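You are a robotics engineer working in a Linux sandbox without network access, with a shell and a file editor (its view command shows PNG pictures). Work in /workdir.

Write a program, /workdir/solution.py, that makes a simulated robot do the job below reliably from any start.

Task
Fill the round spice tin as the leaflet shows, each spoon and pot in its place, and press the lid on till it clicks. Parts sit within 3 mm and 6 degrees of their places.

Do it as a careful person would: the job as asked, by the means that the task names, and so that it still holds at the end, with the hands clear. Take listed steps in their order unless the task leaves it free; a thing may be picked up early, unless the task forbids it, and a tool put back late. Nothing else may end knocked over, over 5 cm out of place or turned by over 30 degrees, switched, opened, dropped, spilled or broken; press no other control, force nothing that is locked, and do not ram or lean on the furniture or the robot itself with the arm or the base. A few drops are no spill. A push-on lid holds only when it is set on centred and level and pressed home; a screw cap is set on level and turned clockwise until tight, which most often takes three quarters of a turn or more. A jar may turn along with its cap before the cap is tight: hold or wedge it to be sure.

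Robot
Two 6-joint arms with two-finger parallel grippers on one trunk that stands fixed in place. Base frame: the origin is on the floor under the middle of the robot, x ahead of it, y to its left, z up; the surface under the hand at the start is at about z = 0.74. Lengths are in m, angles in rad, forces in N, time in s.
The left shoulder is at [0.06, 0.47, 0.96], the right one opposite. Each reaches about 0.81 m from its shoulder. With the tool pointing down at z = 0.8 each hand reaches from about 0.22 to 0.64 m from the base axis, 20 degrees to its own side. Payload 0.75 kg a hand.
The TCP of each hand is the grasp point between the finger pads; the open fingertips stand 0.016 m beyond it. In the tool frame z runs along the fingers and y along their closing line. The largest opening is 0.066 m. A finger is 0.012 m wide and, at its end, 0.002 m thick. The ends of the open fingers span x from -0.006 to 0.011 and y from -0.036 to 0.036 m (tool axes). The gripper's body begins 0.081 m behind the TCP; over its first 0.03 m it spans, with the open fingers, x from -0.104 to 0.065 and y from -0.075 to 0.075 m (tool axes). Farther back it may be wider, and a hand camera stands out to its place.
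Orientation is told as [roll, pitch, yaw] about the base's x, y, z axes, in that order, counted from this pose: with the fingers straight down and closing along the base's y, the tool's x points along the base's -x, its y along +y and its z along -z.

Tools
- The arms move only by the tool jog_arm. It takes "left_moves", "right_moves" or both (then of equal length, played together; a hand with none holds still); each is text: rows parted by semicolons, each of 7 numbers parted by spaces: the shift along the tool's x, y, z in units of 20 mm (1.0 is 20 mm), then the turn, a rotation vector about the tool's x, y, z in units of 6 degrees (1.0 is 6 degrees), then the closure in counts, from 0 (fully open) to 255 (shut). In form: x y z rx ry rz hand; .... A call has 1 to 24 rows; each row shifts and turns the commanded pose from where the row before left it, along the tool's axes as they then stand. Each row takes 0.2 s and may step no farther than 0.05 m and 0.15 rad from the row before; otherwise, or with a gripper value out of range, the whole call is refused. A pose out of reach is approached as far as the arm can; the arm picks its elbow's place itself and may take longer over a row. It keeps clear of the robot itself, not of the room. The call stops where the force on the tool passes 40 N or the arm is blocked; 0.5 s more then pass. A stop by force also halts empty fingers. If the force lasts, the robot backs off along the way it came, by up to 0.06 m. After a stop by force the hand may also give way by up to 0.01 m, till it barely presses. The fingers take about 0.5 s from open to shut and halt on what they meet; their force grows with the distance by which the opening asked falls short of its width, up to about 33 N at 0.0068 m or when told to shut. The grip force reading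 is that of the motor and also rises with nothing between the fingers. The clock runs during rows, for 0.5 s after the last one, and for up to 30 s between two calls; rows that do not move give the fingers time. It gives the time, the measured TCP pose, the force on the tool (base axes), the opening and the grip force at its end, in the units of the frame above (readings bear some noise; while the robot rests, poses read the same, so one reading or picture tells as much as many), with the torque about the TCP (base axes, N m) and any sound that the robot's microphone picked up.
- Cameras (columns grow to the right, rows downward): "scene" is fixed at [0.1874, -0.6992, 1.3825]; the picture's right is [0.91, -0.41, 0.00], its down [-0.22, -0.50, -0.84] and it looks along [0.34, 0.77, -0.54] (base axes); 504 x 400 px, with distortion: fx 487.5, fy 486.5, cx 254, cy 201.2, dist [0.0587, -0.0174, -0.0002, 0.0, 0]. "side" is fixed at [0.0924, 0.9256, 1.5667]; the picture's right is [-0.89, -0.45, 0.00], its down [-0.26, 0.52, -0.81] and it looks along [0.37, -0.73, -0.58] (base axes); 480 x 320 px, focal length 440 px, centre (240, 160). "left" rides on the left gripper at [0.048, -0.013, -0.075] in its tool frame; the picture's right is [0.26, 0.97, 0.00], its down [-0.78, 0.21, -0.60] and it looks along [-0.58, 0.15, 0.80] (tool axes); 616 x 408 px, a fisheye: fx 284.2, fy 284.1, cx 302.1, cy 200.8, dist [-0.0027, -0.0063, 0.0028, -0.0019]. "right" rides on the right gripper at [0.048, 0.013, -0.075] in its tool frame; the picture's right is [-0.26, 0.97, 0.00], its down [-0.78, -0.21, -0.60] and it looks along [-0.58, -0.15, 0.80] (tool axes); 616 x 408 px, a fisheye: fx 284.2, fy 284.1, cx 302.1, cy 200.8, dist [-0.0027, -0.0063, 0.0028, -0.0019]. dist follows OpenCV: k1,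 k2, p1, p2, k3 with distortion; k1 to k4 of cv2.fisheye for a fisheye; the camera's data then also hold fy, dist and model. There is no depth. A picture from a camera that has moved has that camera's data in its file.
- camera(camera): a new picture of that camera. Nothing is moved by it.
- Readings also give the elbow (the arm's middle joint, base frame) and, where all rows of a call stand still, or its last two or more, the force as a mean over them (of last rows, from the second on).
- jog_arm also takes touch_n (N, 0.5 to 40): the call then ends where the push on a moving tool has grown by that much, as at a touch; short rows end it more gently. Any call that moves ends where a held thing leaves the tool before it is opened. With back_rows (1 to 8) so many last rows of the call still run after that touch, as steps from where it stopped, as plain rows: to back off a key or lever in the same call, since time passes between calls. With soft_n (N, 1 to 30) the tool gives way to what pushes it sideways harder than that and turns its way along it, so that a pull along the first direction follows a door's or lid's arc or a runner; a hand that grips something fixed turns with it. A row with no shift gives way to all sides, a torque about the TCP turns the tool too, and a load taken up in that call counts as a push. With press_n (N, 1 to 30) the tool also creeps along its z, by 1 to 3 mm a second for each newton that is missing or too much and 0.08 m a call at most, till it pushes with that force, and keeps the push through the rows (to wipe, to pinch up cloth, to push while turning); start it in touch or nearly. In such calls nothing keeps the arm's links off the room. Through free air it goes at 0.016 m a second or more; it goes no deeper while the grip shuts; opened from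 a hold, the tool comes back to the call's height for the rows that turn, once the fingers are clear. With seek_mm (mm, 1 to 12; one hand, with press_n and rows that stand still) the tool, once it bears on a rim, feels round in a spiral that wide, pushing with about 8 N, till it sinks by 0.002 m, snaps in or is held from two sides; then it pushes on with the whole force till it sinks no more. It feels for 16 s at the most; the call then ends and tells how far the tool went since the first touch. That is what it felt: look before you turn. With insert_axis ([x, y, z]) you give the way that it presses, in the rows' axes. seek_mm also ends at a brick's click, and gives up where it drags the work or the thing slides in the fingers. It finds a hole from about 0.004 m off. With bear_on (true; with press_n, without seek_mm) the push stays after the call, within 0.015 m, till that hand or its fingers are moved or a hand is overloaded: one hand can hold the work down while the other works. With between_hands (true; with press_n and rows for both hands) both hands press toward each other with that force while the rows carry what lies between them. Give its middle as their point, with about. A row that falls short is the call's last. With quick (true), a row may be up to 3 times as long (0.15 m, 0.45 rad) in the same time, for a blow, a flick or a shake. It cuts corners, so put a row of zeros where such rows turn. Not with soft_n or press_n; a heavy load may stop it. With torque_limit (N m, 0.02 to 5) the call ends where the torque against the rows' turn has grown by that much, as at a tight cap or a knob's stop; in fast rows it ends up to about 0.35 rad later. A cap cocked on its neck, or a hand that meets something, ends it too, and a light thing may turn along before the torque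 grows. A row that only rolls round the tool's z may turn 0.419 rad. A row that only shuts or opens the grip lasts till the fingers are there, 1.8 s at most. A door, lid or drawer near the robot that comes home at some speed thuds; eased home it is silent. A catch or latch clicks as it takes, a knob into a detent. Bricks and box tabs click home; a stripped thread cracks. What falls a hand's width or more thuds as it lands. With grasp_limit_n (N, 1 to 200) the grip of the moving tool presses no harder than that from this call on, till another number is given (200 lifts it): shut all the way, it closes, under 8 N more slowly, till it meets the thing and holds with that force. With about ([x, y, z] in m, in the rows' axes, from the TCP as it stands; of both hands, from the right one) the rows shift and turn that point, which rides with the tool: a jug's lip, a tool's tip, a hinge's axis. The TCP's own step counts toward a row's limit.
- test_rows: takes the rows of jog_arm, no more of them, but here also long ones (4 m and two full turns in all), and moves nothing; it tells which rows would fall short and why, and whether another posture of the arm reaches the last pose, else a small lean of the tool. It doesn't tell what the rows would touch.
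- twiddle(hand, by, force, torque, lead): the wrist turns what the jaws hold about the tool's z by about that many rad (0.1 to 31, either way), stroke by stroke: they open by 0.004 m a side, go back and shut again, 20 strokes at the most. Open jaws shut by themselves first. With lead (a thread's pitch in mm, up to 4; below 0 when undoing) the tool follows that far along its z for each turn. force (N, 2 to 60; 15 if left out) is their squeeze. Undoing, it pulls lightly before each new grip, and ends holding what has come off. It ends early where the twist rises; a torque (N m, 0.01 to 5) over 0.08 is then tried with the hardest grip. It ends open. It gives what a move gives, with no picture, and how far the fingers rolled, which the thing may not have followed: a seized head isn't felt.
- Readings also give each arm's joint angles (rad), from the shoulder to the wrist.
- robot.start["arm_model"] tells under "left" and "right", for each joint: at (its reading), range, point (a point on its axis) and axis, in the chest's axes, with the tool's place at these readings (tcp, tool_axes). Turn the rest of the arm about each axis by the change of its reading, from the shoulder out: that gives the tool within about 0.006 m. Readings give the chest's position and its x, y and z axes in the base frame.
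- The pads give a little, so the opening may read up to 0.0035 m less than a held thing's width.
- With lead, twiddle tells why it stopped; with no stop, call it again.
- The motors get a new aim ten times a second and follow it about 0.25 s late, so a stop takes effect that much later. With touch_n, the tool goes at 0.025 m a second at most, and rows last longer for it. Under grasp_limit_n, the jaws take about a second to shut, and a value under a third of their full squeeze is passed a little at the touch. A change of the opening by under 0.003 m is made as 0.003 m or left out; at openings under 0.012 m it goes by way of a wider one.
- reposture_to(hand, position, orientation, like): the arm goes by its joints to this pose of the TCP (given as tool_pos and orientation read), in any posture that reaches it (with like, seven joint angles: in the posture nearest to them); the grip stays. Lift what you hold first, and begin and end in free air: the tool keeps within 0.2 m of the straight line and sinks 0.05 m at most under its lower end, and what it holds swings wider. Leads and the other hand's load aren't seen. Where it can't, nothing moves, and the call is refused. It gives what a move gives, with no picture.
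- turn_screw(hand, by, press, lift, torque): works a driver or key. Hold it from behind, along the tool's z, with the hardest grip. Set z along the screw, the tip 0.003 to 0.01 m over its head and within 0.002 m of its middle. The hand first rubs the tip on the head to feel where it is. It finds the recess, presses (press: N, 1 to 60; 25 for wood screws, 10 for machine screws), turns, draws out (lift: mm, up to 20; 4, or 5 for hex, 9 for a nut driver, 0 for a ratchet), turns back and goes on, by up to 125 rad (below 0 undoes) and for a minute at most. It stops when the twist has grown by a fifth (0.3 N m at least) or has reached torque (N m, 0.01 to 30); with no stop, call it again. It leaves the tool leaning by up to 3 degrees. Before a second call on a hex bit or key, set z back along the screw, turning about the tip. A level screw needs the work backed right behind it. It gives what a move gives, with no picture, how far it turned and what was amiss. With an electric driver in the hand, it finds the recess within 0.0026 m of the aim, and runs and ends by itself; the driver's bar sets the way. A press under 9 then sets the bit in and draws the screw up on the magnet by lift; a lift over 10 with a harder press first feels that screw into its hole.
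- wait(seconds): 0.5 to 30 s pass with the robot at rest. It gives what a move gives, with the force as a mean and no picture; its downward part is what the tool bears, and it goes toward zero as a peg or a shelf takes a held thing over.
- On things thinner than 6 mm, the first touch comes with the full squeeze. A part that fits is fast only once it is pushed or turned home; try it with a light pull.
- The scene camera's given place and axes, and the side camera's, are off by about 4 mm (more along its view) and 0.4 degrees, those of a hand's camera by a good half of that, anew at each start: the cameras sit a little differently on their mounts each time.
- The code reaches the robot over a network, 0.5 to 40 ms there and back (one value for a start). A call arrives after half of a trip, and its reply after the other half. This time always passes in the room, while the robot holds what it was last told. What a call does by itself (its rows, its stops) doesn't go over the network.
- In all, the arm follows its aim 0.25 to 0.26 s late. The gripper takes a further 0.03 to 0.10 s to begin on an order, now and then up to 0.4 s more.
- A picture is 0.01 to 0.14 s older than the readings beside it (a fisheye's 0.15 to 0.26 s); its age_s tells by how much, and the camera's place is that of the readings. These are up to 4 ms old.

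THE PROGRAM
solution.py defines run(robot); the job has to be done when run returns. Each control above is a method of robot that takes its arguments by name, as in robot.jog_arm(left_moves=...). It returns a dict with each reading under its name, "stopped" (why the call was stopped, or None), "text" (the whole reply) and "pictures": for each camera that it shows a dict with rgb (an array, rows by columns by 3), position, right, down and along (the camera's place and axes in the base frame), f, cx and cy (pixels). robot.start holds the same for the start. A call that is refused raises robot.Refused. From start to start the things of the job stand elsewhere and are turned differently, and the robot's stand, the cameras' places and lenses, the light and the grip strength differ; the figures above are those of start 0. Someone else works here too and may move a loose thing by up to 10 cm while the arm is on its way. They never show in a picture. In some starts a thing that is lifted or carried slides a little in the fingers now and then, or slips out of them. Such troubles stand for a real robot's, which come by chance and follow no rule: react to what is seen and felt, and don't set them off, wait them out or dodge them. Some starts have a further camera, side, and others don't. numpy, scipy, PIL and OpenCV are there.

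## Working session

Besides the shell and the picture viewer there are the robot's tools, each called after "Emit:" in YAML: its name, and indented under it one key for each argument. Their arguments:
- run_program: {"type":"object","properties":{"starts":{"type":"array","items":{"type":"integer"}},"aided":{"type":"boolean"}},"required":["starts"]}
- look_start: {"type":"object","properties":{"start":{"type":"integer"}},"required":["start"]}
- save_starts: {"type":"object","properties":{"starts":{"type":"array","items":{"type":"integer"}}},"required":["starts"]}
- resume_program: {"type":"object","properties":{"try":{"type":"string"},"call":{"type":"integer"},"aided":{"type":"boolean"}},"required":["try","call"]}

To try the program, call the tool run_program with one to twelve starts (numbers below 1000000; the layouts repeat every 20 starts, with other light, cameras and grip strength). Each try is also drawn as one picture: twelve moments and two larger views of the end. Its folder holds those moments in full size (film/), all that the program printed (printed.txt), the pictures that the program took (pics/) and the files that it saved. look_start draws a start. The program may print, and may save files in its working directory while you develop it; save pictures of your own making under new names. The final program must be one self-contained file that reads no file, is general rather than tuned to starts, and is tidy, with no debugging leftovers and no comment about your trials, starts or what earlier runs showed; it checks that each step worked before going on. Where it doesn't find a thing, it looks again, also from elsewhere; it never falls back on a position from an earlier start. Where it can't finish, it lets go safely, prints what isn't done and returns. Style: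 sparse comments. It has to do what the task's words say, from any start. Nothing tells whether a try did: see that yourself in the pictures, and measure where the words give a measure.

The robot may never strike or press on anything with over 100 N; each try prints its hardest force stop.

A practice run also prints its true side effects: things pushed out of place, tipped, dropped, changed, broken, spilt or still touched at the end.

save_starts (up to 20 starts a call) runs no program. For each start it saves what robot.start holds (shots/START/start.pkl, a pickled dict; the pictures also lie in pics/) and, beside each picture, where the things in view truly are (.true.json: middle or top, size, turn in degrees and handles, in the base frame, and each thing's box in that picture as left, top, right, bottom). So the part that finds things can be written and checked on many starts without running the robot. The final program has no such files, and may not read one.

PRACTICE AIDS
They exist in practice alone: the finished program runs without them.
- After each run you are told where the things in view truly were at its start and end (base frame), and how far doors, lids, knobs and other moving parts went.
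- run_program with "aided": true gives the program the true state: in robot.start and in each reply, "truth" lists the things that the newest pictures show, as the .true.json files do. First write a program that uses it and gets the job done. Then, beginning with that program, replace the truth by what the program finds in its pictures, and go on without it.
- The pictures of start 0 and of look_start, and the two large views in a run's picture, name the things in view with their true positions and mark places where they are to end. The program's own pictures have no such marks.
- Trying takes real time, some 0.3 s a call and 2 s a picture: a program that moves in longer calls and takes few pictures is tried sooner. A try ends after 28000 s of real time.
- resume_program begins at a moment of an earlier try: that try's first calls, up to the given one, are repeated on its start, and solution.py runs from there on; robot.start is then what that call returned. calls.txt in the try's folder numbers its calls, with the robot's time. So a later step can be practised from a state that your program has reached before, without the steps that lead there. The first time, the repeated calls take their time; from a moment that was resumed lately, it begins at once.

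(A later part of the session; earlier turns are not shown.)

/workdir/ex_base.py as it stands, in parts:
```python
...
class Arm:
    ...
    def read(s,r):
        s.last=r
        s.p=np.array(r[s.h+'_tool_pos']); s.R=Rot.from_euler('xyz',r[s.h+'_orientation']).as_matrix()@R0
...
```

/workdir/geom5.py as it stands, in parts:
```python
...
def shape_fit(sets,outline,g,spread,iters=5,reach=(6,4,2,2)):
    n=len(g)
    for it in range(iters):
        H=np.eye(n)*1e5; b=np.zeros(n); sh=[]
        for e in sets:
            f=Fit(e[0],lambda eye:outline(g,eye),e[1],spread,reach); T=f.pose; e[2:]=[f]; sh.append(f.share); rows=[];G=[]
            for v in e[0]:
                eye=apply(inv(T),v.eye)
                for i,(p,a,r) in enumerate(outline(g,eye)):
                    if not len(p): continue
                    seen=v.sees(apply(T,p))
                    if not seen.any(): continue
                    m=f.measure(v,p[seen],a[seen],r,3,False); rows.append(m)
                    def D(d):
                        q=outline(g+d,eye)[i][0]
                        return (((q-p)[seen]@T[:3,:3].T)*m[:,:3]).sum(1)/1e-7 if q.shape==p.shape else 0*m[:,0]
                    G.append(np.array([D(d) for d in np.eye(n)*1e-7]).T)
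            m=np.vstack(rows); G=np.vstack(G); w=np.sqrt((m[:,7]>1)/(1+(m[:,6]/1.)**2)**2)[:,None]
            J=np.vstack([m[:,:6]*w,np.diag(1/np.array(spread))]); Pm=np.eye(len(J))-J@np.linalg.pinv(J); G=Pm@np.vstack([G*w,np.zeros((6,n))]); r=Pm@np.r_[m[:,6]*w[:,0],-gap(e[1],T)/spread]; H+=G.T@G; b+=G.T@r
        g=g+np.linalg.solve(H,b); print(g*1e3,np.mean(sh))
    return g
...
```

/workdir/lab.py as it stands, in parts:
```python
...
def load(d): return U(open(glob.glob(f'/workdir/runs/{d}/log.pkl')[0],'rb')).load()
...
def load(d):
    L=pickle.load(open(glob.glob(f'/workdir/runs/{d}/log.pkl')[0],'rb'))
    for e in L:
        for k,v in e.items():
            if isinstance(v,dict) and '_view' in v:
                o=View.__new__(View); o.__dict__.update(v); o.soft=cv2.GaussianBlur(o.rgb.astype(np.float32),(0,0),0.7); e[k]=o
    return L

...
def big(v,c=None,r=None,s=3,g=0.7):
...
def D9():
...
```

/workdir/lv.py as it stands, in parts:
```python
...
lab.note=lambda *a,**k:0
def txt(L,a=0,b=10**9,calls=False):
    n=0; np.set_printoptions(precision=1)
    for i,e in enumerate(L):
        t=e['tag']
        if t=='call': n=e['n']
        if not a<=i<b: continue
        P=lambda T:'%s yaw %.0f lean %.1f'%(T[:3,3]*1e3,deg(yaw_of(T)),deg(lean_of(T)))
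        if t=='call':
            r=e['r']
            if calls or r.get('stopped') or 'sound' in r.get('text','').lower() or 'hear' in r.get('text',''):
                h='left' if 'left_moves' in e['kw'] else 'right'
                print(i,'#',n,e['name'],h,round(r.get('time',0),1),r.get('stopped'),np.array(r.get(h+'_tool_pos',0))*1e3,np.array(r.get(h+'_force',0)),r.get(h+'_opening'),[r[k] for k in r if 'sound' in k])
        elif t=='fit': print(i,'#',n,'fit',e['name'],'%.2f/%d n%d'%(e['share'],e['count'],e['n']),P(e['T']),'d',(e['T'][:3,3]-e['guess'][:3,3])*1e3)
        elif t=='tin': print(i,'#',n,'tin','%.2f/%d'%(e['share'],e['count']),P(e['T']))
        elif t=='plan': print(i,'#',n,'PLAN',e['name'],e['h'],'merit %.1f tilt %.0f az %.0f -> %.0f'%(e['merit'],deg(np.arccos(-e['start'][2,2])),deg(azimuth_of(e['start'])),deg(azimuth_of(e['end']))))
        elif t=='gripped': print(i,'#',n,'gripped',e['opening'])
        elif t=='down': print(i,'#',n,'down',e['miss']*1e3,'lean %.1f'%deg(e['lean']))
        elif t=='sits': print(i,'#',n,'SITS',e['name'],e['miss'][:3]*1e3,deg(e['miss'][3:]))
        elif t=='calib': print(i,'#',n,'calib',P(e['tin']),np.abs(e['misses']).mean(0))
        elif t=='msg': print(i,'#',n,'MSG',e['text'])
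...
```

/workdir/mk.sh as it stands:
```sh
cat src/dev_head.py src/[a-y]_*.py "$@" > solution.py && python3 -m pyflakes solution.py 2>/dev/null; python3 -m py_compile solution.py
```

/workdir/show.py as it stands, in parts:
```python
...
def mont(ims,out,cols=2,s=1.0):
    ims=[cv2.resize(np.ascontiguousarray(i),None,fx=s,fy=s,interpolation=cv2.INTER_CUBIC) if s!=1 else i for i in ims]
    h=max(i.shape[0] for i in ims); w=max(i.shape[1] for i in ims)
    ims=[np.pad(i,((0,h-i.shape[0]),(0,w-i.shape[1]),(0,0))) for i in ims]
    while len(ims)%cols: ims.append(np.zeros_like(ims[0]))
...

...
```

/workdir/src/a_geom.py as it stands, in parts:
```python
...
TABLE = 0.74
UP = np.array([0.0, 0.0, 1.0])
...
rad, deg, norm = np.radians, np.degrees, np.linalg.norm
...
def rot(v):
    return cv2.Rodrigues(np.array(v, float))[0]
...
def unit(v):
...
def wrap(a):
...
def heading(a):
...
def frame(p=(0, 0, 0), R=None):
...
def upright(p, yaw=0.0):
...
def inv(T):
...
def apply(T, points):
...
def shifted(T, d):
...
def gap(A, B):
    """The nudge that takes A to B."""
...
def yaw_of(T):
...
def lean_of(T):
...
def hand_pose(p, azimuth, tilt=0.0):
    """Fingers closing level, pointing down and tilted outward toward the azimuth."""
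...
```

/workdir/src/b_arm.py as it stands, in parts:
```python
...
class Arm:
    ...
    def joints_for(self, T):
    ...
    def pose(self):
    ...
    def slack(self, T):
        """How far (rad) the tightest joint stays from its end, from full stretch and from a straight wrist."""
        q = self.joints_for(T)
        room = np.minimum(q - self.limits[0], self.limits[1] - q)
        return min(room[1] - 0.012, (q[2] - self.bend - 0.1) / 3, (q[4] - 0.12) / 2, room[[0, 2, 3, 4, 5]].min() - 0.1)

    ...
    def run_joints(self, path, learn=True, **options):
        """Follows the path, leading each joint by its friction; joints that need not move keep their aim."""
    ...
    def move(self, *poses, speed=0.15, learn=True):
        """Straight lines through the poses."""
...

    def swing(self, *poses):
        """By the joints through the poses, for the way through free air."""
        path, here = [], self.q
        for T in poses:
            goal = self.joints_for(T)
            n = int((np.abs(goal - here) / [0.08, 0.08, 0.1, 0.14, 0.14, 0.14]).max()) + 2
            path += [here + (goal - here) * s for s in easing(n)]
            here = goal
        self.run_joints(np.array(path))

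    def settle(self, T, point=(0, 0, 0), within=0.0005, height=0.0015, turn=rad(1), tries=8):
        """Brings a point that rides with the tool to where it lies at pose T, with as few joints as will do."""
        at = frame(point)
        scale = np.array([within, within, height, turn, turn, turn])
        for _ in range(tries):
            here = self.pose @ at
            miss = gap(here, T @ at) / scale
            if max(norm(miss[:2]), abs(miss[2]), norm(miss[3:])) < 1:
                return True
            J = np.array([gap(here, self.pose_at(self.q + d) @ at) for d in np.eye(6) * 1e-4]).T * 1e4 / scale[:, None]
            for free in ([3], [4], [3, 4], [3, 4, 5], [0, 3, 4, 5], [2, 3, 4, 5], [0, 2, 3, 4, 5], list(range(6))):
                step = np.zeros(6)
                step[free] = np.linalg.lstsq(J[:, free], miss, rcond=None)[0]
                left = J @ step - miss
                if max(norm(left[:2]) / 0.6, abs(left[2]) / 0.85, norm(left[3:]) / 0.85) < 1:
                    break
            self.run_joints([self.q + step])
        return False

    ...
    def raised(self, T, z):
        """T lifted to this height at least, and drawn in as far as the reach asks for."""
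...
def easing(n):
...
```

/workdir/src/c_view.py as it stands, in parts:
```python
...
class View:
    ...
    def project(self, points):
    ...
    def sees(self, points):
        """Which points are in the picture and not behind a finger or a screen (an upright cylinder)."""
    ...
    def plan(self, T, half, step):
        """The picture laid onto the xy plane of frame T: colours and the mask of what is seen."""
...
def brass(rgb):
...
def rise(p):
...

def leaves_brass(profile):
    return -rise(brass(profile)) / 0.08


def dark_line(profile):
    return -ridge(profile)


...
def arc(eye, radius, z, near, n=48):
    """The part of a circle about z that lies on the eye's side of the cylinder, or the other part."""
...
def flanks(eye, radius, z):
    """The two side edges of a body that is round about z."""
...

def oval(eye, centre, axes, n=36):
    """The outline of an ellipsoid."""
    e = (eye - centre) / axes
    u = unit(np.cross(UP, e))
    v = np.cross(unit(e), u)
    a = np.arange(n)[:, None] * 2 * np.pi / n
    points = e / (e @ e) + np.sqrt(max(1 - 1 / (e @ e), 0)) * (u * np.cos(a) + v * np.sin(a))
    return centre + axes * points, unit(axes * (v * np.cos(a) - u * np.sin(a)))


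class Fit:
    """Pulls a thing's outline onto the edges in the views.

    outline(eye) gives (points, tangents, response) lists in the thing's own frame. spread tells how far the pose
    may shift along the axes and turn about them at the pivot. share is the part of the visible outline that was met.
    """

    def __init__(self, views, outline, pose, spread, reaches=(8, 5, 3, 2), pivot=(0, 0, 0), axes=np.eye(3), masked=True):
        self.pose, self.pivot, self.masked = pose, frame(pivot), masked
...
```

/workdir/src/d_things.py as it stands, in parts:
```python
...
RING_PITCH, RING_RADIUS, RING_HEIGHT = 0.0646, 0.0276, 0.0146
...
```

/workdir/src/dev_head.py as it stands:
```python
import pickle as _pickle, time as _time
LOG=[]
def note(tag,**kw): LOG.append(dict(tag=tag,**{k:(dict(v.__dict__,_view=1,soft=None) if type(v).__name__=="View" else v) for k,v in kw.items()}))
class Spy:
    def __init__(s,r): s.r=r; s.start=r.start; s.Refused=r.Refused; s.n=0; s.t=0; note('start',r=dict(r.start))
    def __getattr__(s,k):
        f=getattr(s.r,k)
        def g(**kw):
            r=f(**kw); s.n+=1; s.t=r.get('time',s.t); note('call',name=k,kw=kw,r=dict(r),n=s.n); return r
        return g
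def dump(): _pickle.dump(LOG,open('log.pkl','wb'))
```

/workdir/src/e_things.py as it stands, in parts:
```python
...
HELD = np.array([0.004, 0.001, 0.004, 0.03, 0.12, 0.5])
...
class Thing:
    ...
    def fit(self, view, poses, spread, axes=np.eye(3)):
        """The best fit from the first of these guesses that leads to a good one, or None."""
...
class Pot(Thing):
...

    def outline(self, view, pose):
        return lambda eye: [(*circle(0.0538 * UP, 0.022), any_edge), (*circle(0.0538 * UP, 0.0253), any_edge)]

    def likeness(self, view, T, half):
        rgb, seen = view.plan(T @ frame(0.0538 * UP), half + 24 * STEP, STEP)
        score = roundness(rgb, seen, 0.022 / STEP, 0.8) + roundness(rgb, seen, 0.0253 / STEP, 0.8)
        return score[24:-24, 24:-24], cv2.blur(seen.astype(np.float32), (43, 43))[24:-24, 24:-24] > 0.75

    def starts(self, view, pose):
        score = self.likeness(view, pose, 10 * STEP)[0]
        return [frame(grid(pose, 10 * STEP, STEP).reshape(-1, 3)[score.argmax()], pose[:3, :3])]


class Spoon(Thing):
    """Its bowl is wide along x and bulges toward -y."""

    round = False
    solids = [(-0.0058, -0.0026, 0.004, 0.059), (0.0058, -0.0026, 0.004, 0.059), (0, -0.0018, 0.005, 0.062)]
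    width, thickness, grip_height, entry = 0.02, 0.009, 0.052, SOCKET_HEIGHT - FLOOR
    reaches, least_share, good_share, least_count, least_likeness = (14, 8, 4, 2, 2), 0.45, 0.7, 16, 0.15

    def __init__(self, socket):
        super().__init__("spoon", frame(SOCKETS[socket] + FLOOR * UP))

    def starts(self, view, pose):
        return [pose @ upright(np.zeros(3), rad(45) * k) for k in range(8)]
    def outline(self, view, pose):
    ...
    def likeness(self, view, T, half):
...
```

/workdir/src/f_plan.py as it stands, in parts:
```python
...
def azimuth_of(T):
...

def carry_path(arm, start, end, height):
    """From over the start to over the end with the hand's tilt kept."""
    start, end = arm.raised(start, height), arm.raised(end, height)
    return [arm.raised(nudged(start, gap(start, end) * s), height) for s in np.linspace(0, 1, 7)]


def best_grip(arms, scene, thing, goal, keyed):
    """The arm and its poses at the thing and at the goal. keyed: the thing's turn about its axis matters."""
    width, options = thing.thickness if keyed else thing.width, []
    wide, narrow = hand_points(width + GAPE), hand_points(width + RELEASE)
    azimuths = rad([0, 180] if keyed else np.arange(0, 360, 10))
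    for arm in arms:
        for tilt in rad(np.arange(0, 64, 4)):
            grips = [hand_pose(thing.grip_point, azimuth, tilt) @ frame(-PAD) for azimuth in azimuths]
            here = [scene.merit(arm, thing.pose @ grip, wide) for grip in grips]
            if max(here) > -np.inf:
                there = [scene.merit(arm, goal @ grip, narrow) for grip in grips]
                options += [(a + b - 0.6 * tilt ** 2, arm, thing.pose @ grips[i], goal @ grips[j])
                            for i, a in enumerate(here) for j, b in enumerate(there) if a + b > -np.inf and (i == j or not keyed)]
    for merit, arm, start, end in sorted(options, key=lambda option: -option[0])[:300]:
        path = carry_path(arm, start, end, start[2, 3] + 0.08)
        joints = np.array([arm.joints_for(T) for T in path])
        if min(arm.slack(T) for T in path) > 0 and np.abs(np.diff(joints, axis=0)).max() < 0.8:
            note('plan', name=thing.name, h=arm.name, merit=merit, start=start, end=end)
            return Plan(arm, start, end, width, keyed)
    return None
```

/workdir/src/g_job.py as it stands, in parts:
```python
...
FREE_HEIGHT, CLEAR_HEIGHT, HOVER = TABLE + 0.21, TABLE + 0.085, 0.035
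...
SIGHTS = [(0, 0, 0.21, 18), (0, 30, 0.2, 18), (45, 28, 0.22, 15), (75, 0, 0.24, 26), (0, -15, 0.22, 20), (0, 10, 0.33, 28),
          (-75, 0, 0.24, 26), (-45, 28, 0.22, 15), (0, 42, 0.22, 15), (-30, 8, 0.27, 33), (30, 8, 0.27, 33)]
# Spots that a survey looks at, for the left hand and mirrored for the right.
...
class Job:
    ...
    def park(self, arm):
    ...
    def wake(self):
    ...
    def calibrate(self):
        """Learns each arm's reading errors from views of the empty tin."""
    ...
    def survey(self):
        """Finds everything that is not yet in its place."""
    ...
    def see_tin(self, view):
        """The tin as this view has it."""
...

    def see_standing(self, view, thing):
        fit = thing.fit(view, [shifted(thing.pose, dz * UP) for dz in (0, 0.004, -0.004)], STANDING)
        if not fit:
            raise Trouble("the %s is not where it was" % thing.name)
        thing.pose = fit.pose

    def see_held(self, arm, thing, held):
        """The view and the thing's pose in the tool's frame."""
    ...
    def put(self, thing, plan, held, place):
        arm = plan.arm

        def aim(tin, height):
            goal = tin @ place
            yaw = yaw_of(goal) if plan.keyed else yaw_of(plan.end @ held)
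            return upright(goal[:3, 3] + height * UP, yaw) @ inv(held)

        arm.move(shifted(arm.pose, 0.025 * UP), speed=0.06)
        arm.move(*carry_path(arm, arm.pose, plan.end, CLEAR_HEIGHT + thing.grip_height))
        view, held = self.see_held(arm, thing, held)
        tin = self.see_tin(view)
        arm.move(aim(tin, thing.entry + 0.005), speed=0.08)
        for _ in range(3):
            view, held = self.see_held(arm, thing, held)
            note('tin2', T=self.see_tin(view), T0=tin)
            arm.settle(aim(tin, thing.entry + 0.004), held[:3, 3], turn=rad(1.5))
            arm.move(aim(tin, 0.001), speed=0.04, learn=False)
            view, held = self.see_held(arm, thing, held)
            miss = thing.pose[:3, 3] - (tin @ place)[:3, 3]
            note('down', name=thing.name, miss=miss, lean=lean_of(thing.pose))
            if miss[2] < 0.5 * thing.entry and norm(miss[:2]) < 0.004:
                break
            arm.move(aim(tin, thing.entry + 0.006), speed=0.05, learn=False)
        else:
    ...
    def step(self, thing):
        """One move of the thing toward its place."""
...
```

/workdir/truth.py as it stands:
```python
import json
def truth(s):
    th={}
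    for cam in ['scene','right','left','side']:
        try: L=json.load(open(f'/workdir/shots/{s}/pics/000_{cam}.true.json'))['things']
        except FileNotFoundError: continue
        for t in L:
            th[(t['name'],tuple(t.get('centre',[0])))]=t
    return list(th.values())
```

View /workdir/v/a.png

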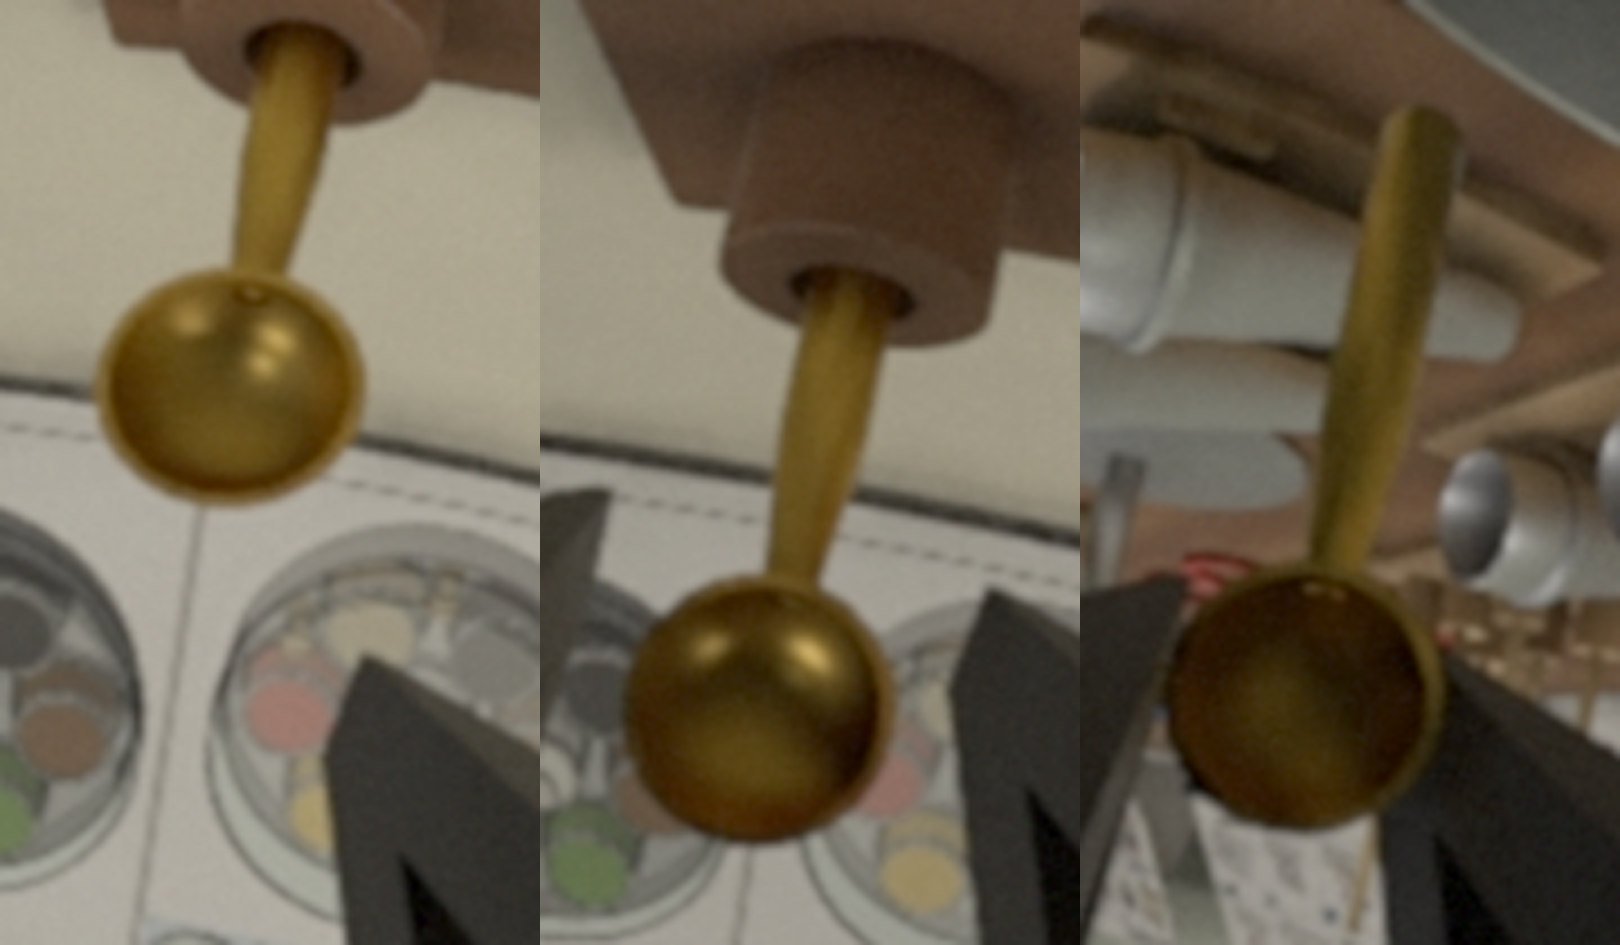

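```bash
cd /workdir && python3 - <<'E'
s=open('src/c_view.py').read()
old=s[s.index("def leaves_brass(profile):"):s.index("def dark_line")]
s=s.replace(old,'''def leaves_brass(profile):
    tint = brass(profile)
    fades = np.clip((tint[:, :-8] - tint[:, 8:] - 0.04) / 0.06, 0, 1)
    return fades * norm(rise(profile), axis=-1) / (profile.mean((1, 2))[:, None] + 12) / 0.1


''')
old=s[s.index("def oval("):s.index("class Fit")]
s=s.replace(old,'''def shell(eye, centre, axes, n=40):
    """The outline of the +y half of an ellipsoid."""
    e = (eye - centre) / axes
    u = unit(np.cross(UP, e))
    v = np.cross(unit(e), u)
    a = np.arange(n)[:, None] * 2 * np.pi / n
    back = e / (e @ e) + np.sqrt(max(1 - 1 / (e @ e), 0)) * (u * np.cos(a) + v * np.sin(a))
    rim = np.c_[np.cos(a), 0 * a, np.sign(-e[1]) * np.sin(a)]
    keep = np.r_[back[:, 1] > 0, (rim @ e > 1) == (e[1] > 0)]
    along = np.vstack([v * np.cos(a) - u * np.sin(a), np.roll(rim, -1, 0) - np.roll(rim, 1, 0)])
    return centre + axes * np.vstack([back, rim])[keep], unit(axes * along[keep])


''')
open('src/c_view.py','w').write(s)
E
sed -i 's/m=f.measure(v,p\[seen\],a\[seen\],r,3,False)/m=f.measure(v,p[seen],a[seen],r,3)/' geom5.py
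cat > an29.py <<'E'
from lab import *
from geom5 import shape_fit
SS=[]
for s,(W,tr,T0) in D9().items():
    for k,h,v in W:
        if k=='spoon':
            t=min(tr['spice spoon'],key=lambda t:abs(v.project(np.array(t['centre']))[0]-300)); SS.append([[v],upright([*t['centre'][:2],.748],rad(t['yaw']))])
L=load('010_start0')
for i in (130,134): SS.append([[L[i]['v']],upright([.658,.0538,.748],rad(-86))])
def spoon(g,eye):
    z=np.linspace(.022,.038,10)
    return [(*shell(eye,np.array([0,g[3],.052]),g[:3]),leaves_brass),(*flanks(eye,np.interp(z,[.02,.03,.04],g[4:7]),z),leaves_brass)]
g=shape_fit(SS,spoon,np.array([.01,.007,.01,-.003,.00325,.0028,.0022]),[.002,.002,.001]+[.005,.005,.01],6,(12,8,4,2,2))
sp=[]
for e in SS[-18:]:
    v=e[0][0];T=e[2].pose; im,d=big(v,v.project(T[:3,3]+.043*UP),(38,42),4,.8); sp.append(im); print(gap(e[1],T)*1e3,round(e[2].share,2))
    for p,_,_ in spoon(g,apply(inv(T),v.eye)): d(v.project(apply(T,p)),(0,0,255))
mont(sp,'v/a.png',6)
E
python3 an29.py
```

```text
[ 9.71  7.55  9.76 -3.17  3.17  3.2   2.22] 0.5214754098360656
[ 9.58  7.75  9.63 -3.21  3.19  3.3   2.24] 0.6593260473588342
[ 9.54  7.77  9.55 -3.25  3.19  3.32  2.27] 0.6989799635701276
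[ 9.53  7.8   9.53 -3.27  3.2   3.32  2.25] 0.6836429872495448
[ 9.53  7.75  9.51 -3.29  3.19  3.33  2.25] 0.6957741347905283
[ 9.53  7.71  9.52 -3.27  3.21  3.33  2.26] 0.6968670309653916
[-2.95  1.97 -0.66 -0.73 -0.84 -0.11] 0.53
[-2.6   2.15 -0.84 -0.9  -0.93 -0.29] 0.8
[-2.1   1.39 -1.12 -0.51 -0.8   0.34] 0.69
[-1.78  2.08 -0.81 -0.98 -0.7  -0.35] 0.75
[-1.63  1.42 -0.94 -0.31 -0.5  -0.15] 0.66
[-1.28  0.09 -0.37  0.01 -0.45  0.5 ] 0.68
[-2.73 -1.18 -1.16  0.81 -0.82  0.38] 0.65
[-2.29 -0.22 -1.64 -0.54 -0.87  0.72] 0.75
[-3.01 -0.63 -0.99  0.13 -0.88  0.45] 0.67
[-2.54  0.18 -1.38 -1.61 -0.22  0.08] 0.65
[-4.93  1.91 -1.87 -1.77 -1.63 -0.61] 0.72
[-3.98  1.89 -2.2  -2.17 -0.41 -0.47] 0.7
[-3.03  2.57 -2.13 -1.58 -0.53 -0.54] 0.7
[-0.47  0.14 -0.33 -0.41 -0.27 -0.17] 0.67
[-1.5  -0.17 -0.57  0.37 -0.59 -0.03] 0.83
```

View /workdir/v/a.png

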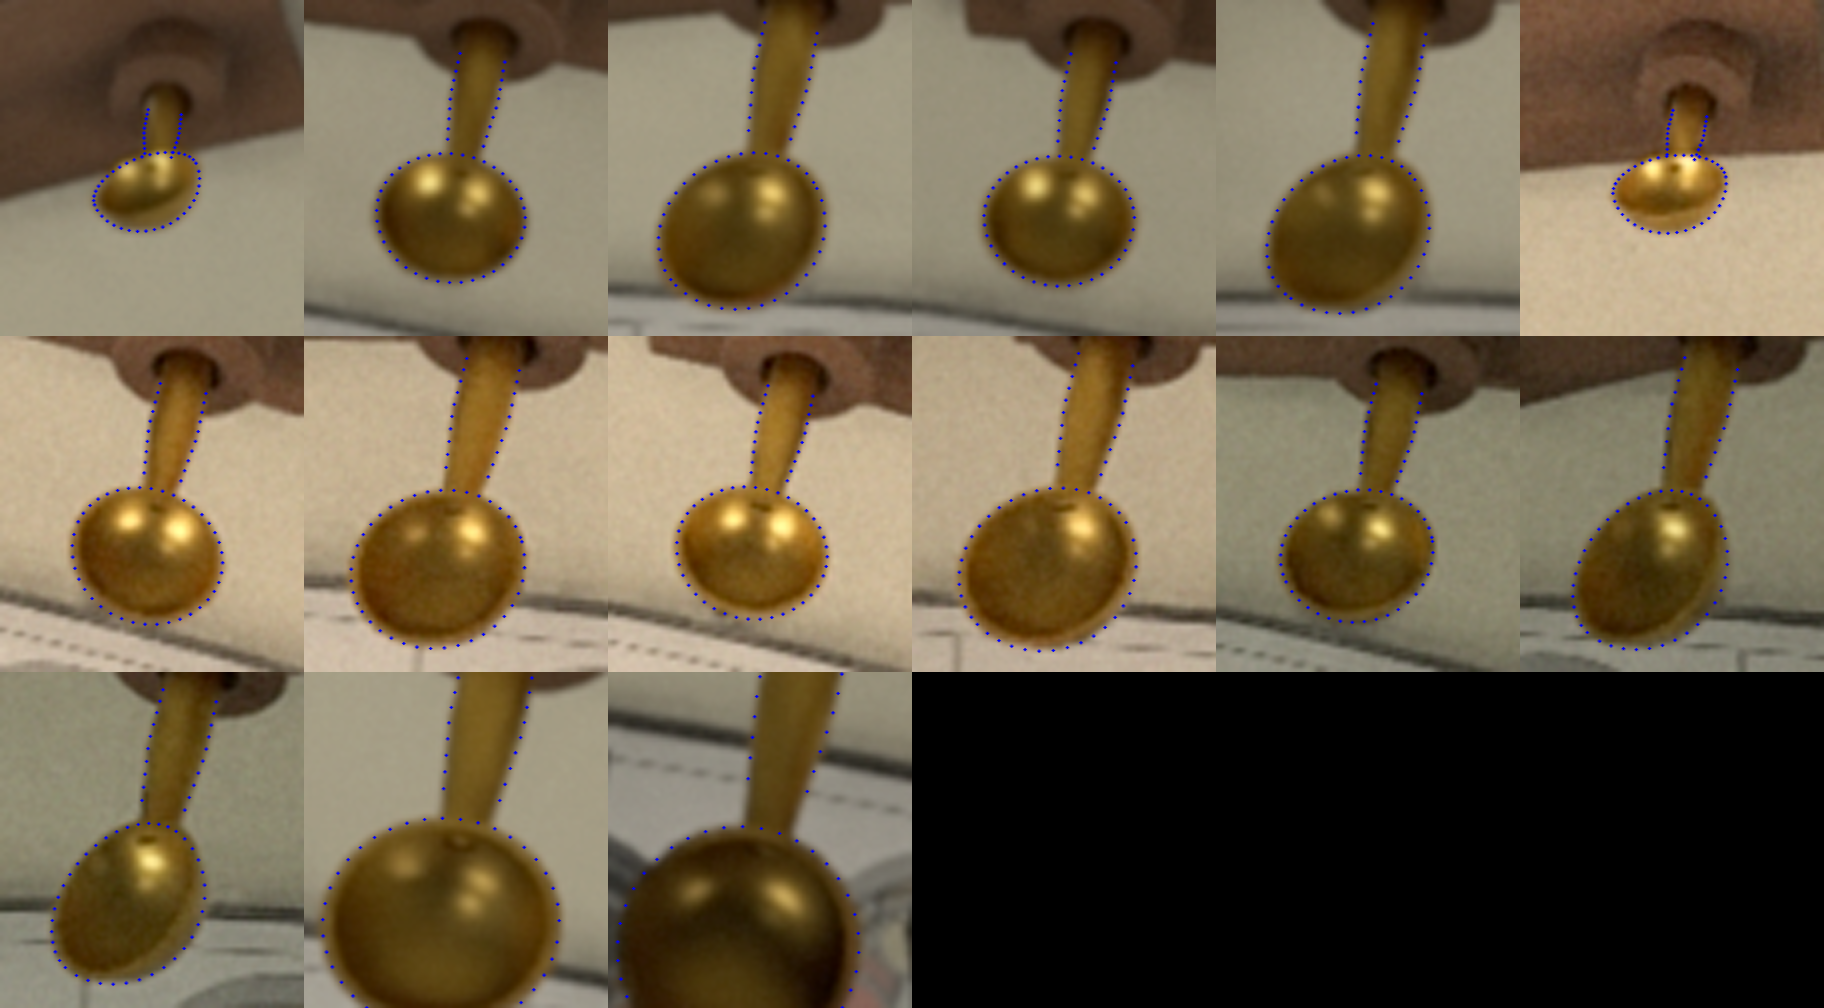

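```bash
cd /workdir && cat > an30.py <<'E'
from lab import *
from geom5 import shape_fit
L=load('010_start0')
def spoon(g,eye):
    z=np.linspace(.022,.038,10)
    return [(*shell(eye,np.array([0,-.0033,.052]),np.array([g[0],.0077,g[0]])),leaves_brass),(*flanks(eye,np.interp(z,[.02,.03,.04],[.0033,.0033,.00225]),z),leaves_brass)]
SS=[[[L[130]['v'],L[134]['v']],upright([.658,.0538,.748],rad(-86))]]
g=shape_fit(SS,spoon,np.array([.01]),[.005,.005,.005]+[.005,.005,.01],8,(12,8,4,2,2)); print(SS[0][2].pose[:3,3]*1e3)
for s,(W,tr,T0) in D9().items():
    V=[v for k,h,v in W if k=='spoon']
    for t in tr['spice spoon']:
        SS=[[[v for v in V if v.sees(np.array([t['centre']]))[0]],upright([*t['centre'][:2],.748],rad(t['yaw']))]]
        import io,contextlib
        with contextlib.redirect_stdout(io.StringIO()): g=shape_fit(SS,spoon,np.array([.0097]),[.005,.005,.005]+[.005,.005,.01],4,(12,8,4,2,2))
        print(s,len(SS[0][0]),g*1e3,gap(SS[0][1],SS[0][2].pose)*1e3,SS[0][2].share)
E
python3 an30.py
```

```text
[9.87] 0.44166666666666665
[9.77] 0.4666666666666667
[9.72] 0.55
[9.71] 0.55
[9.71] 0.5666666666666667
[9.7] 0.5416666666666666
[9.7] 0.5833333333333334
[9.7] 0.5666666666666667
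[657.92  53.56 747.28]
0 5 [9.59] [-3.44  1.96 -0.3  -2.29 -0.2  -1.28] 0.7242524916943521
0 5 [9.47] [-2.92  2.12 -0.36 -1.76  1.06  0.22] 0.6654545454545454
5 5 [9.68] [-0.42 -0.99 -2.32 -0.95  0.76 -2.2 ] 0.6578073089700996
5 5 [9.62] [-1.33 -0.85 -2.47 -1.13  1.46 -0.44] 0.5288135593220339
9 3 [9.65] [-4.08  1.94 -2.42 -2.67  0.14  1.76] 0.7071823204419889
9 3 [9.6] [-3.54  2.61 -2.36 -2.11  1.7   1.77] 0.7294117647058823
```

```bash
cd /workdir && python3 - <<'E'
s=open('src/e_things.py').read()
old=s[s.index("    def outline(self, view, pose):\n        return self.edges\n\n    @staticmethod\n    def edges(eye):\n        z = np"):s.index("    def likeness(self, view, T, half):\n        rgb, seen = view.plan(T @ frame(self.grip_point)")]
s=s.replace(old,'''    def outline(self, view, pose):
        centre, axes = np.array([0, -0.0033, 0.052]), np.array([0.00965, 0.0077, 0.00965])
        sunk = TABLE + 0.026 - pose[2, 3] if lean_of(pose) < 0.5 else 0
        z = np.arange(max(sunk, 0.003), 0.04, 0.002)

        def edges(eye):
            stem = [flanks(eye, np.interp(z, [0.03, 0.04], [0.0033, 0.00225]), z)] + [arc(eye, 0.003, 0, True, 12)] * (sunk < 0.001)
            points, along = (np.vstack(part) for part in zip(*stem))
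            e, d = (eye - centre) / axes, unit((points - eye) / axes)
            clear = norm(e - (d @ e)[:, None] * d, axis=1) > 1.1
            return [(*shell(eye, centre, axes), leaves_brass), (points[clear], along[clear], leaves_brass)]
        return edges

''')
s=s.replace("(sunk < 0.001)","int(sunk < 0.001)")
s=s.replace("is wide along x and bulges toward -y","is wide along x and opens toward -y")
s=s.replace("[(-0.0058, -0.0026, 0.004, 0.059), (0.0058, -0.0026, 0.004, 0.059), (0, -0.0018, 0.005, 0.062)]","[(-0.006, -0.0008, 0.004, 0.059), (0.006, -0.0008, 0.004, 0.059), (0, 0, 0.005, 0.062)]")
open('src/e_things.py','w').write(s)
s=open('src/g_job.py').read()
s=s.replace('''        arm.move(*carry_path(arm, arm.pose, plan.end, CLEAR_HEIGHT + thing.grip_height))
        view, held = self.see_held(arm, thing, held)
        tin = self.see_tin(view)
        arm.move(aim(tin, thing.entry + 0.005), speed=0.08)
''','''        over = arm.raised(plan.end, CLEAR_HEIGHT + thing.grip_height)
        arm.move(*carry_path(arm, arm.pose, self.sight_of_tin(arm, over), over[2, 3]))
        view, held = self.see_held(arm, thing, held)
        tin = self.see_tin(view)
        arm.move(arm.raised(aim(tin, 0), over[2, 3]), aim(tin, thing.entry + 0.005), speed=0.08)
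''')
s=s.replace('''    def see_standing(''','''    def sight_of_tin(self, arm, T):
        """T drawn back until the camera has half of the tin in view."""
        ahead, to_tin = heading(azimuth_of(T)), self.tin[:3, 3] + RING_HEIGHT * UP - (T @ arm.mount)[:3, 3]
        back = max(to_tin[2] / T[2, 2] * (T[:3, 2] @ ahead) - to_tin @ ahead, 0)
        return next((U for U in (shifted(T, -share * back * ahead) for share in (1, 0.7, 0.4)) if arm.slack(U) > 0), T)

    def see_standing(''')
s=s.replace("            note('tin2', T=self.see_tin(view), T0=tin)\n","")
open('src/g_job.py','w').write(s)
E
cat > ex6.py <<'E'
def run(robot):
    robot=Spy(robot); j=Job(robot)
    try:
        j.wake(); j.calibrate(); j.survey()
        print([t.name for t in j.things if t.pose is None])
        for t in j.things[:-1]:
            for k in range(4):
                if t.seated: break
                j.step(t); print(t.name,t.seated,robot.n,round(robot.t))
        j.park(j.working)
    except Trouble as e: print(e)
    finally: dump()
E
python3 - <<'E'
s=open('/workdir/lv.py').read()
s=s.replace("        if not a<=i<b: continue\n","        if t=='call' and e['r'].get('truth'): TR=e['r']['truth']\n        if not a<=i<b: continue\n").replace("n=0; np.set","n=0; TR=[]; np.set")
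s=s.replace("""'d',(e['T'][:3,3]-e['guess'][:3,3])*1e3)""","""'d',(e['T'][:3,3]-e['guess'][:3,3])*1e3,tru(TR,e['name'],e['T']))""").replace("""e['count']),P(e['T']))\n        elif t=='plan'""","""e['count']),P(e['T']),tru(TR,'spice tin',e['T']))\n        elif t=='plan'""")
s=s.replace("def txt(","""def tru(TR,name,T):
    c=apply(T,[0,0,{'spoon':.031,'lid':.032,'spice tin':.022}.get(name,.027)]); t=[t for t in TR if t['name'].endswith(name)]
    if not t: return ''
    t=min(t,key=lambda t:norm(c-t['centre'])); return '| err %s yaw %d tilt %d'%((c-t['centre'])*1e3,t['yaw'],t['tilt'])
def txt(""")
open('/workdir/lv.py','w').write(s)
E
sh mk.sh ex6.py
```

```text
(no output)
```

Emit:
run_program:
  starts: [0]
  aided: true

```text
start 0: the program ran to its end; ended at 154 s after 104 calls; force stops 0; side effects: sx spoon1 is still touched; picture: runs/011_start0/film.png
truly, at the start (base frame, m): spice tin middle [0.422, -0.116, 0.762], turned -85.0 degrees; salt pot middle [0.403, 0.117, 0.767], turned 82.0 degrees; chilli pot middle [0.502, 0.047, 0.767], turned 90.0 degrees; turmeric pot middle [0.304, 0.123, 0.767], turned 108.0 degrees; cardamom pot middle [0.294, 0.043, 0.767], turned 87.0 degrees; cumin pot middle [0.556, 0.143, 0.767], turned 91.0 degrees; pepper pot middle [0.403, 0.04, 0.767], turned 110.0 degrees; coriander pot middle [0.486, 0.147, 0.767], turned 85.0 degrees; spice spoon middle [0.65, 0.121, 0.779], turned -86.0 degrees; spice spoon middle [0.655, 0.051, 0.779], turned -86.0 degrees; spice tin lid middle [0.668, -0.134, 0.772], turned 91.0 degrees; mister pump middle [0.409, 0.215, 0.817], turned -90.0 degrees; mister cap middle [0.33, 0.225, 0.765], turned 90.0 degrees; spray button middle [0.33, 0.288, 0.756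], turned -90.0 degrees; mister bottle middle [0.39, 0.362, 0.81], turned -90.0 degrees; mister collar middle [0.41, 0.28, 0.76], turned 90.0 degrees
truly, at the end (base frame, m): spice tin middle [0.422, -0.116, 0.762], turned -85.0 degrees; salt pot middle [0.403, 0.117, 0.767], turned 82.0 degrees; chilli pot middle [0.502, 0.047, 0.767], turned 90.0 degrees; turmeric pot middle [0.304, 0.123, 0.767], turned 108.0 degrees; cardamom pot middle [0.294, 0.043, 0.767], turned 87.0 degrees; cumin pot middle [0.556, 0.143, 0.767], turned 91.0 degrees; pepper pot middle [0.403, 0.04, 0.767], turned 110.0 degrees; coriander pot middle [0.486, 0.147, 0.767], turned 85.0 degrees; spice spoon middle [0.648, 0.123, 0.779], turned -87.0 degrees; spice spoon middle [0.486, 0.008, 0.854], turned -43.0 degrees; spice tin lid middle [0.668, -0.134, 0.772], turned 91.0 degrees; mister pump middle [0.409, 0.215, 0.817], turned -90.0 degrees; spoon rest middle [0.649, 0.089, 0.753], turned -87.0 degrees; mister cap middle [0.33, 0.225, 0.765], turned 90.0 degrees; cone lid middle [0.317, -0.33, 0.75], turned 90.0 degrees; kulfi cone middle [0.426, -0.319, 0.764], turned -90.0 degrees
[]
the left arm was stopped: out of reach
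```

```bash
cd /workdir && python3 lv.py 011_start0 t 100; python3 - <<'E'
from lab import *
L=load('011_start0'); 
for e in [e for e in L if e['tag']=='call'][-2:]: print(e['kw']); print(e['r']['text'][:420])
E
```

```text
119 # 90 fit spoon 0.61/23 n8 [658.9  54.7 747.9] yaw -94 lean 0.3 d [-1.1 -0.5 -0.1] | err [ 3.8  3.6 -0.1] yaw -86 tilt 0
120 # 90 fit spoon 0.63/31 n8 [653.3 124.3 747.9] yaw -87 lean 0.4 d [ 1.7 -0.5 -0.1] | err [ 3.3  3.5 -0.1] yaw -86 tilt 0
122 # 90 fit lid 0.65/158 n1 [ 673.9 -130.7  739.7] yaw -0 lean 0.2 d [ 3.1  0.1 -0.3] | err [ 5.8  3.2 -0.3] yaw 91 tilt 0
124 # 90 PLAN spoon left merit -2.8 tilt 56 az -14 -> -75
130 # 95 fit spoon 0.76/47 n8 [659.   55.2 747.8] yaw -85 lean 0.2 d [ 0.1  0.5 -0.2] | err [ 3.9  4.3 -0.2] yaw -86 tilt 0
135 # 99 fit spoon 0.84/52 n8 [657.9  55.3 748. ] yaw -85 lean 0.3 d [-1.1  0.   0.2] | err [2.7 4.3 0. ] yaw -86 tilt 0
138 # 101 gripped 0.0051
{'left_moves': '0.13887 0.19348 0.13429 -0.05460 0.05743 0.00533 255;-1.27113 -0.09395 -0.95510 0.04022 0.02707 0.01090 255;-1.18754 -0.16376 -0.72790 0.08075 -0.11531 -0.04692 255;0.76343 -0.49297 -0.55199 0.46838 0.07634 0.34052 255;0.36225 -0.34927 -0.50722 0.38212 -0.00298 0.26572 255;0.28539 -0.31152 -0.39931 0.31315 -0.00196 0.21713 255;0.19386 -0.23268 -0.27113 0.21991 -0.00122 0.15216 255;0.70015 -0.90467 -0.98024 0.82011 -0.00457 0.56522 255;0.41732 -0.67984 -0.58693 0.54249 -0.00513 0.37205 255;0.12451 -0.23627 -0.17654 0.17585 -0.00273 0.12033 255;0.11844 -0.23778 -0.16940 0.17333 -0.00366 0.11847 255;0.11027 -0.23529 -0.15993 0.16818 -0.00499 0.11481 255;0.10007 -0.22878 -0.14853 0.16056 -0.00689 0.10945 255;0.08788 -0.21841 -0.13562 0.15078 -0.00962 0.10251 255;0.07361 -0.20468 -0.12163 0.13933 -0.01354 0.09414 255;0.05718 -0.18858 -0.10697 0.12711 -0.01901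 0.08456 255;0.03895 -0.17177 -0.09201 0.11559 -0.02595 0.07400 255;0.02094 -0.15623 -0.07707 0.10645 -0.03265 0.06276 255;0.00790 -0.14186 -0.06236 0.09935 -0.03479 0.05118 255;0.00266 -0.09435 -0.03699 0.06785 -0.02245 0.03062 255;0.00439 -0.10146 -0.03664 0.07434 -0.02046 0.03045 255;0.00894 -0.10649 -0.03621 0.07884 -0.01576 0.03027 255;-0.06215 -0.09363 -0.03595 0.06614 -0.08336 0.02980 255;0.02069 -0.11946 -0.03543 0.09057 -0.00692 0.73741 255'}
time: 153.0
left_tool_pos: [0.5066, 0.014, 0.8883]
left_orientation: [-0.004, -0.99, -0.77]
left_force: [7.0, -3.9, -5.8]
left_ft_torque: [0.0, -0.11, 0.03]
left_opening: 0.0046
left_gripper_force: 32.9
left_joint angles: [0.803, 0.627, 0.0, 1.546, -2.297, 0.031, 2.314]
left_elbow: [0.216, 0.309, 1.1681]
right_tool_pos: [0.3212, -0.3365, 1.0459]
right_orientation: [-0.028, 0.019, 0.518]
right_force: [2.6, 1.5, -1.1]

{'left_moves': '0.02010 -0.13314 -0.03489 0.10195 -0.00026 -0.28851 255;0.02446 -0.08884 -0.03377 0.05998 0.00303 -0.36119 255;0.03215 -0.09938 -0.03320 0.07092 0.00851 0.02903 255;0.03223 -0.09390 -0.03243 0.06557 0.00898 0.02887 255;0.03161 -0.08943 -0.03167 0.06125 0.00879 0.02867 255;0.03066 -0.08580 -0.03090 0.05778 0.00829 0.02843 255;0.02957 -0.08281 -0.03012 0.05495 0.00769 0.02815 255;0.02845 -0.08027 -0.02934 0.05260 0.00707 0.02784 255;0.02735 -0.07805 -0.02855 0.05060 0.00648 0.02748 255;0.02629 -0.07605 -0.02776 0.04885 0.00594 0.02710 255;0.02527 -0.07420 -0.02696 0.04728 0.00545 0.02668 255;0.02429 -0.07244 -0.02615 0.04584 0.00502 0.02623 255;0.02335 -0.07074 -0.02534 0.04449 0.00463 0.02576 255;0.02245 -0.06908 -0.02453 0.04320 0.00429 0.02525 255;0.02157 -0.06742 -0.02371 0.04196 0.00398 0.02472 255;0.02073 -0.06575 -0.02289 0.04074 0.00370 0.02417 255;0.01991 -0.06407 -0.02208 0.03953 0.00345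 0.02359 255;0.01911 -0.06237 -0.02126 0.03834 0.00322 0.02299 255;0.01833 -0.06064 -0.02044 0.03715 0.00302 0.02238 255;0.01756 -0.05888 -0.01963 0.03596 0.00283 0.02174 255;0.01681 -0.05709 -0.01883 0.03476 0.00265 0.02108 255;0.01608 -0.05527 -0.01802 0.03356 0.00249 0.02041 255;0.01535 -0.05341 -0.01723 0.03235 0.00234 0.01972 255;0.01464 -0.05152 -0.01644 0.03113 0.00220 0.01902 255'}
time: 154.0
left_tool_pos: [0.5027, 0.0136, 0.887]
left_orientation: [-0.009, -0.995, -0.779]
left_force: [8.0, -6.3, -4.4]
left_ft_torque: [0.1, 0.21, -0.07]
left_opening: 0.0046
left_gripper_force: 33.3
left_joint angles: [0.805, 0.623, 0.0, 1.564, -2.779, 0.042, 2.793]
left_elbow: [0.215, 0.309, 1.1691]
left hand out of reach, approached as far as the arm can: row 2 (row 2: joint 4, 6 at its end (1 is at the shoul
```

```bash
cd /workdir && cat > an31.py <<'E'
from lab import *
import lab; lab.note=lambda *a,**k:0
L=load('010_start0'); e=L[146]; sp=Spoon(0); v=e['v']
f=sp.fit(v,[e['guess']],HELD,rot(azimuth_of(v.tool)*UP)); tin=L[77]['tin']
print(f.share,f.count,(apply(f.pose,[0,0,.031])-tin[:3,3])*1e3,deg(yaw_of(f.pose)),deg(lean_of(f.pose)),deg(azimuth_of(v.tool)))
print(np.sqrt(np.diag(np.linalg.inv(f.weight)))*1e3*.3)
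im,d=big(v,v.project(apply(f.pose,[0,0,.034])),(60,105),4.5,.7)
for p,_,_ in sp.outline(v,f.pose)(apply(inv(f.pose),v.eye)): d(v.project(apply(f.pose,p)),(0,0,255))
mont([im],'v/a.png',1)
print(L[0]['r']['arm_model']['left']['range'])
E
python3 an31.py
```

```text
0.6774193548387096 42 [-36.16 -70.73 107.16] -145.5841544407151 3.9955745062743815 -75.20462799200386
[ 0.16  0.34  0.06  6.06  4.17 38.59]
[[-3.05433, 3.05433], [-1.81514, 1.22173], [0.0, 0.0], [0.03491, 3.10669], [-3.05433, 3.05433], [-1.8326, 2.19911], [-3.05433, 3.05433]]
```

```bash
cd /workdir && python3 - <<'E'
s=open('src/f_plan.py').read()
old=s[s.index("def carry_path"):s.index("def best_grip")]
s=s.replace(old,'''def tilt_of(T):
    return np.arctan2(T[:3, 2] @ heading(azimuth_of(T)), -T[2, 2])


def carry_path(arm, start, end, height):
    """From over the start to over the end, in an arc about the shoulder."""
    ends = []
    for T in (arm.raised(start, height), arm.raised(end, height)):
        bearing = arm.bearing(T[:3, 3])
        ends.append([bearing, norm(T[:2, 3] - arm.shoulder[:2]), T[2, 3], wrap(azimuth_of(T) - bearing), tilt_of(T)])
    return [arm.raised(hand_pose(np.r_[arm.shoulder[:2], z] + reach * heading(bearing), bearing + aside, tilt), z)
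            for bearing, reach, z, aside, tilt in np.linspace(*ends, 9)]


def passable(arm, path):
    return min(arm.slack(T) for T in path) > 0 and np.abs(np.diff([arm.joints_for(T) for T in path], axis=0)).max() < 0.7


''')
old=s[s.index("        path = carry_path(arm, start, end, start"):s.index("            note('plan'")]
s=s.replace(old,"        if passable(arm, carry_path(arm, start, end, start[2, 3] + 0.08)):\n")
open('src/f_plan.py','w').write(s)
s=open('src/g_job.py').read()
old=s[s.index("    def sight_of_tin"):s.index("    def see_standing(")]
s=s.replace(old,'''    def sight_of_tin(self, arm, T):
        """T steepened and drawn back until the camera has half of the tin in view."""
        ahead = heading(azimuth_of(T))
        steep = hand_pose(T[:3, 3], azimuth_of(T), min(tilt_of(T), rad(38)))
        to_tin = self.tin[:3, 3] + RING_HEIGHT * UP - (steep @ arm.mount)[:3, 3]
        back = max(-to_tin[2] * np.tan(tilt_of(steep)) - to_tin @ ahead, 0)
        return max((shifted(steep, -d * ahead) for d in back + np.array([0, -0.02, 0.02, -0.04, 0.04, 0.07])),
                   key=lambda U: min(arm.slack(U), 0.03))

''')
s=s.replace("(30, 8, 0.27, 33)]","(30, 8, 0.27, 33),\n          (35, 50, 0.21, 8), (-35, 50, 0.21, 8)]")
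s=s.replace('''        arm.move(*carry_path(arm, arm.pose, self.sight_of_tin(arm, over), over[2, 3]))
''','''        arm.swing(*carry_path(arm, arm.pose, self.sight_of_tin(arm, over), over[2, 3]))
''')
s=s.replace("arm.move(arm.raised(aim(tin, 0), over[2, 3]), aim(tin, thing.entry + 0.005), speed=0.08)","arm.swing(arm.raised(aim(tin, 0), over[2, 3]))\n        arm.move(aim(tin, thing.entry + 0.005), speed=0.08)")
open('src/g_job.py','w').write(s)
s=open('src/b_arm.py').read()
old=s[s.index("    def swing("):s.index("    def settle(")]
s=s.replace(old,'''    def swing(self, *poses):
        """By the joints through the poses, for the way through free air."""
        corners = np.array([self.q] + [self.joints_for(T) for T in poses])
        rows = np.cumsum(np.r_[0, (np.abs(np.diff(corners, axis=0)) / [0.06, 0.06, 0.08, 0.12, 0.12, 0.12]).max(1) + 0.5])
        steps = rows[-1] * easing(int(rows[-1]) + 2)
        self.run_joints(np.array([np.interp(steps, rows, joint) for joint in corners.T]).T)

''')
s=s.replace("return min(room[1] - 0.012, (q[2] - self.bend - 0.1) / 3, (q[4] - 0.12) / 2, room[[0, 2, 3, 4, 5]].min() - 0.1)","return min(room[1] - 0.012, (q[2] - self.bend - 0.1) / 3, (q[4] - 0.12) / 2, 2.2 - abs(q[3]), room[[0, 2, 4, 5]].min() - 0.1)")
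open('src/b_arm.py','w').write(s)
E
sh mk.sh ex6.py; python3 an26.py | grep NONE
```

```text
9 ['spo:NONE', 'spo:NONE'] 6.8
```

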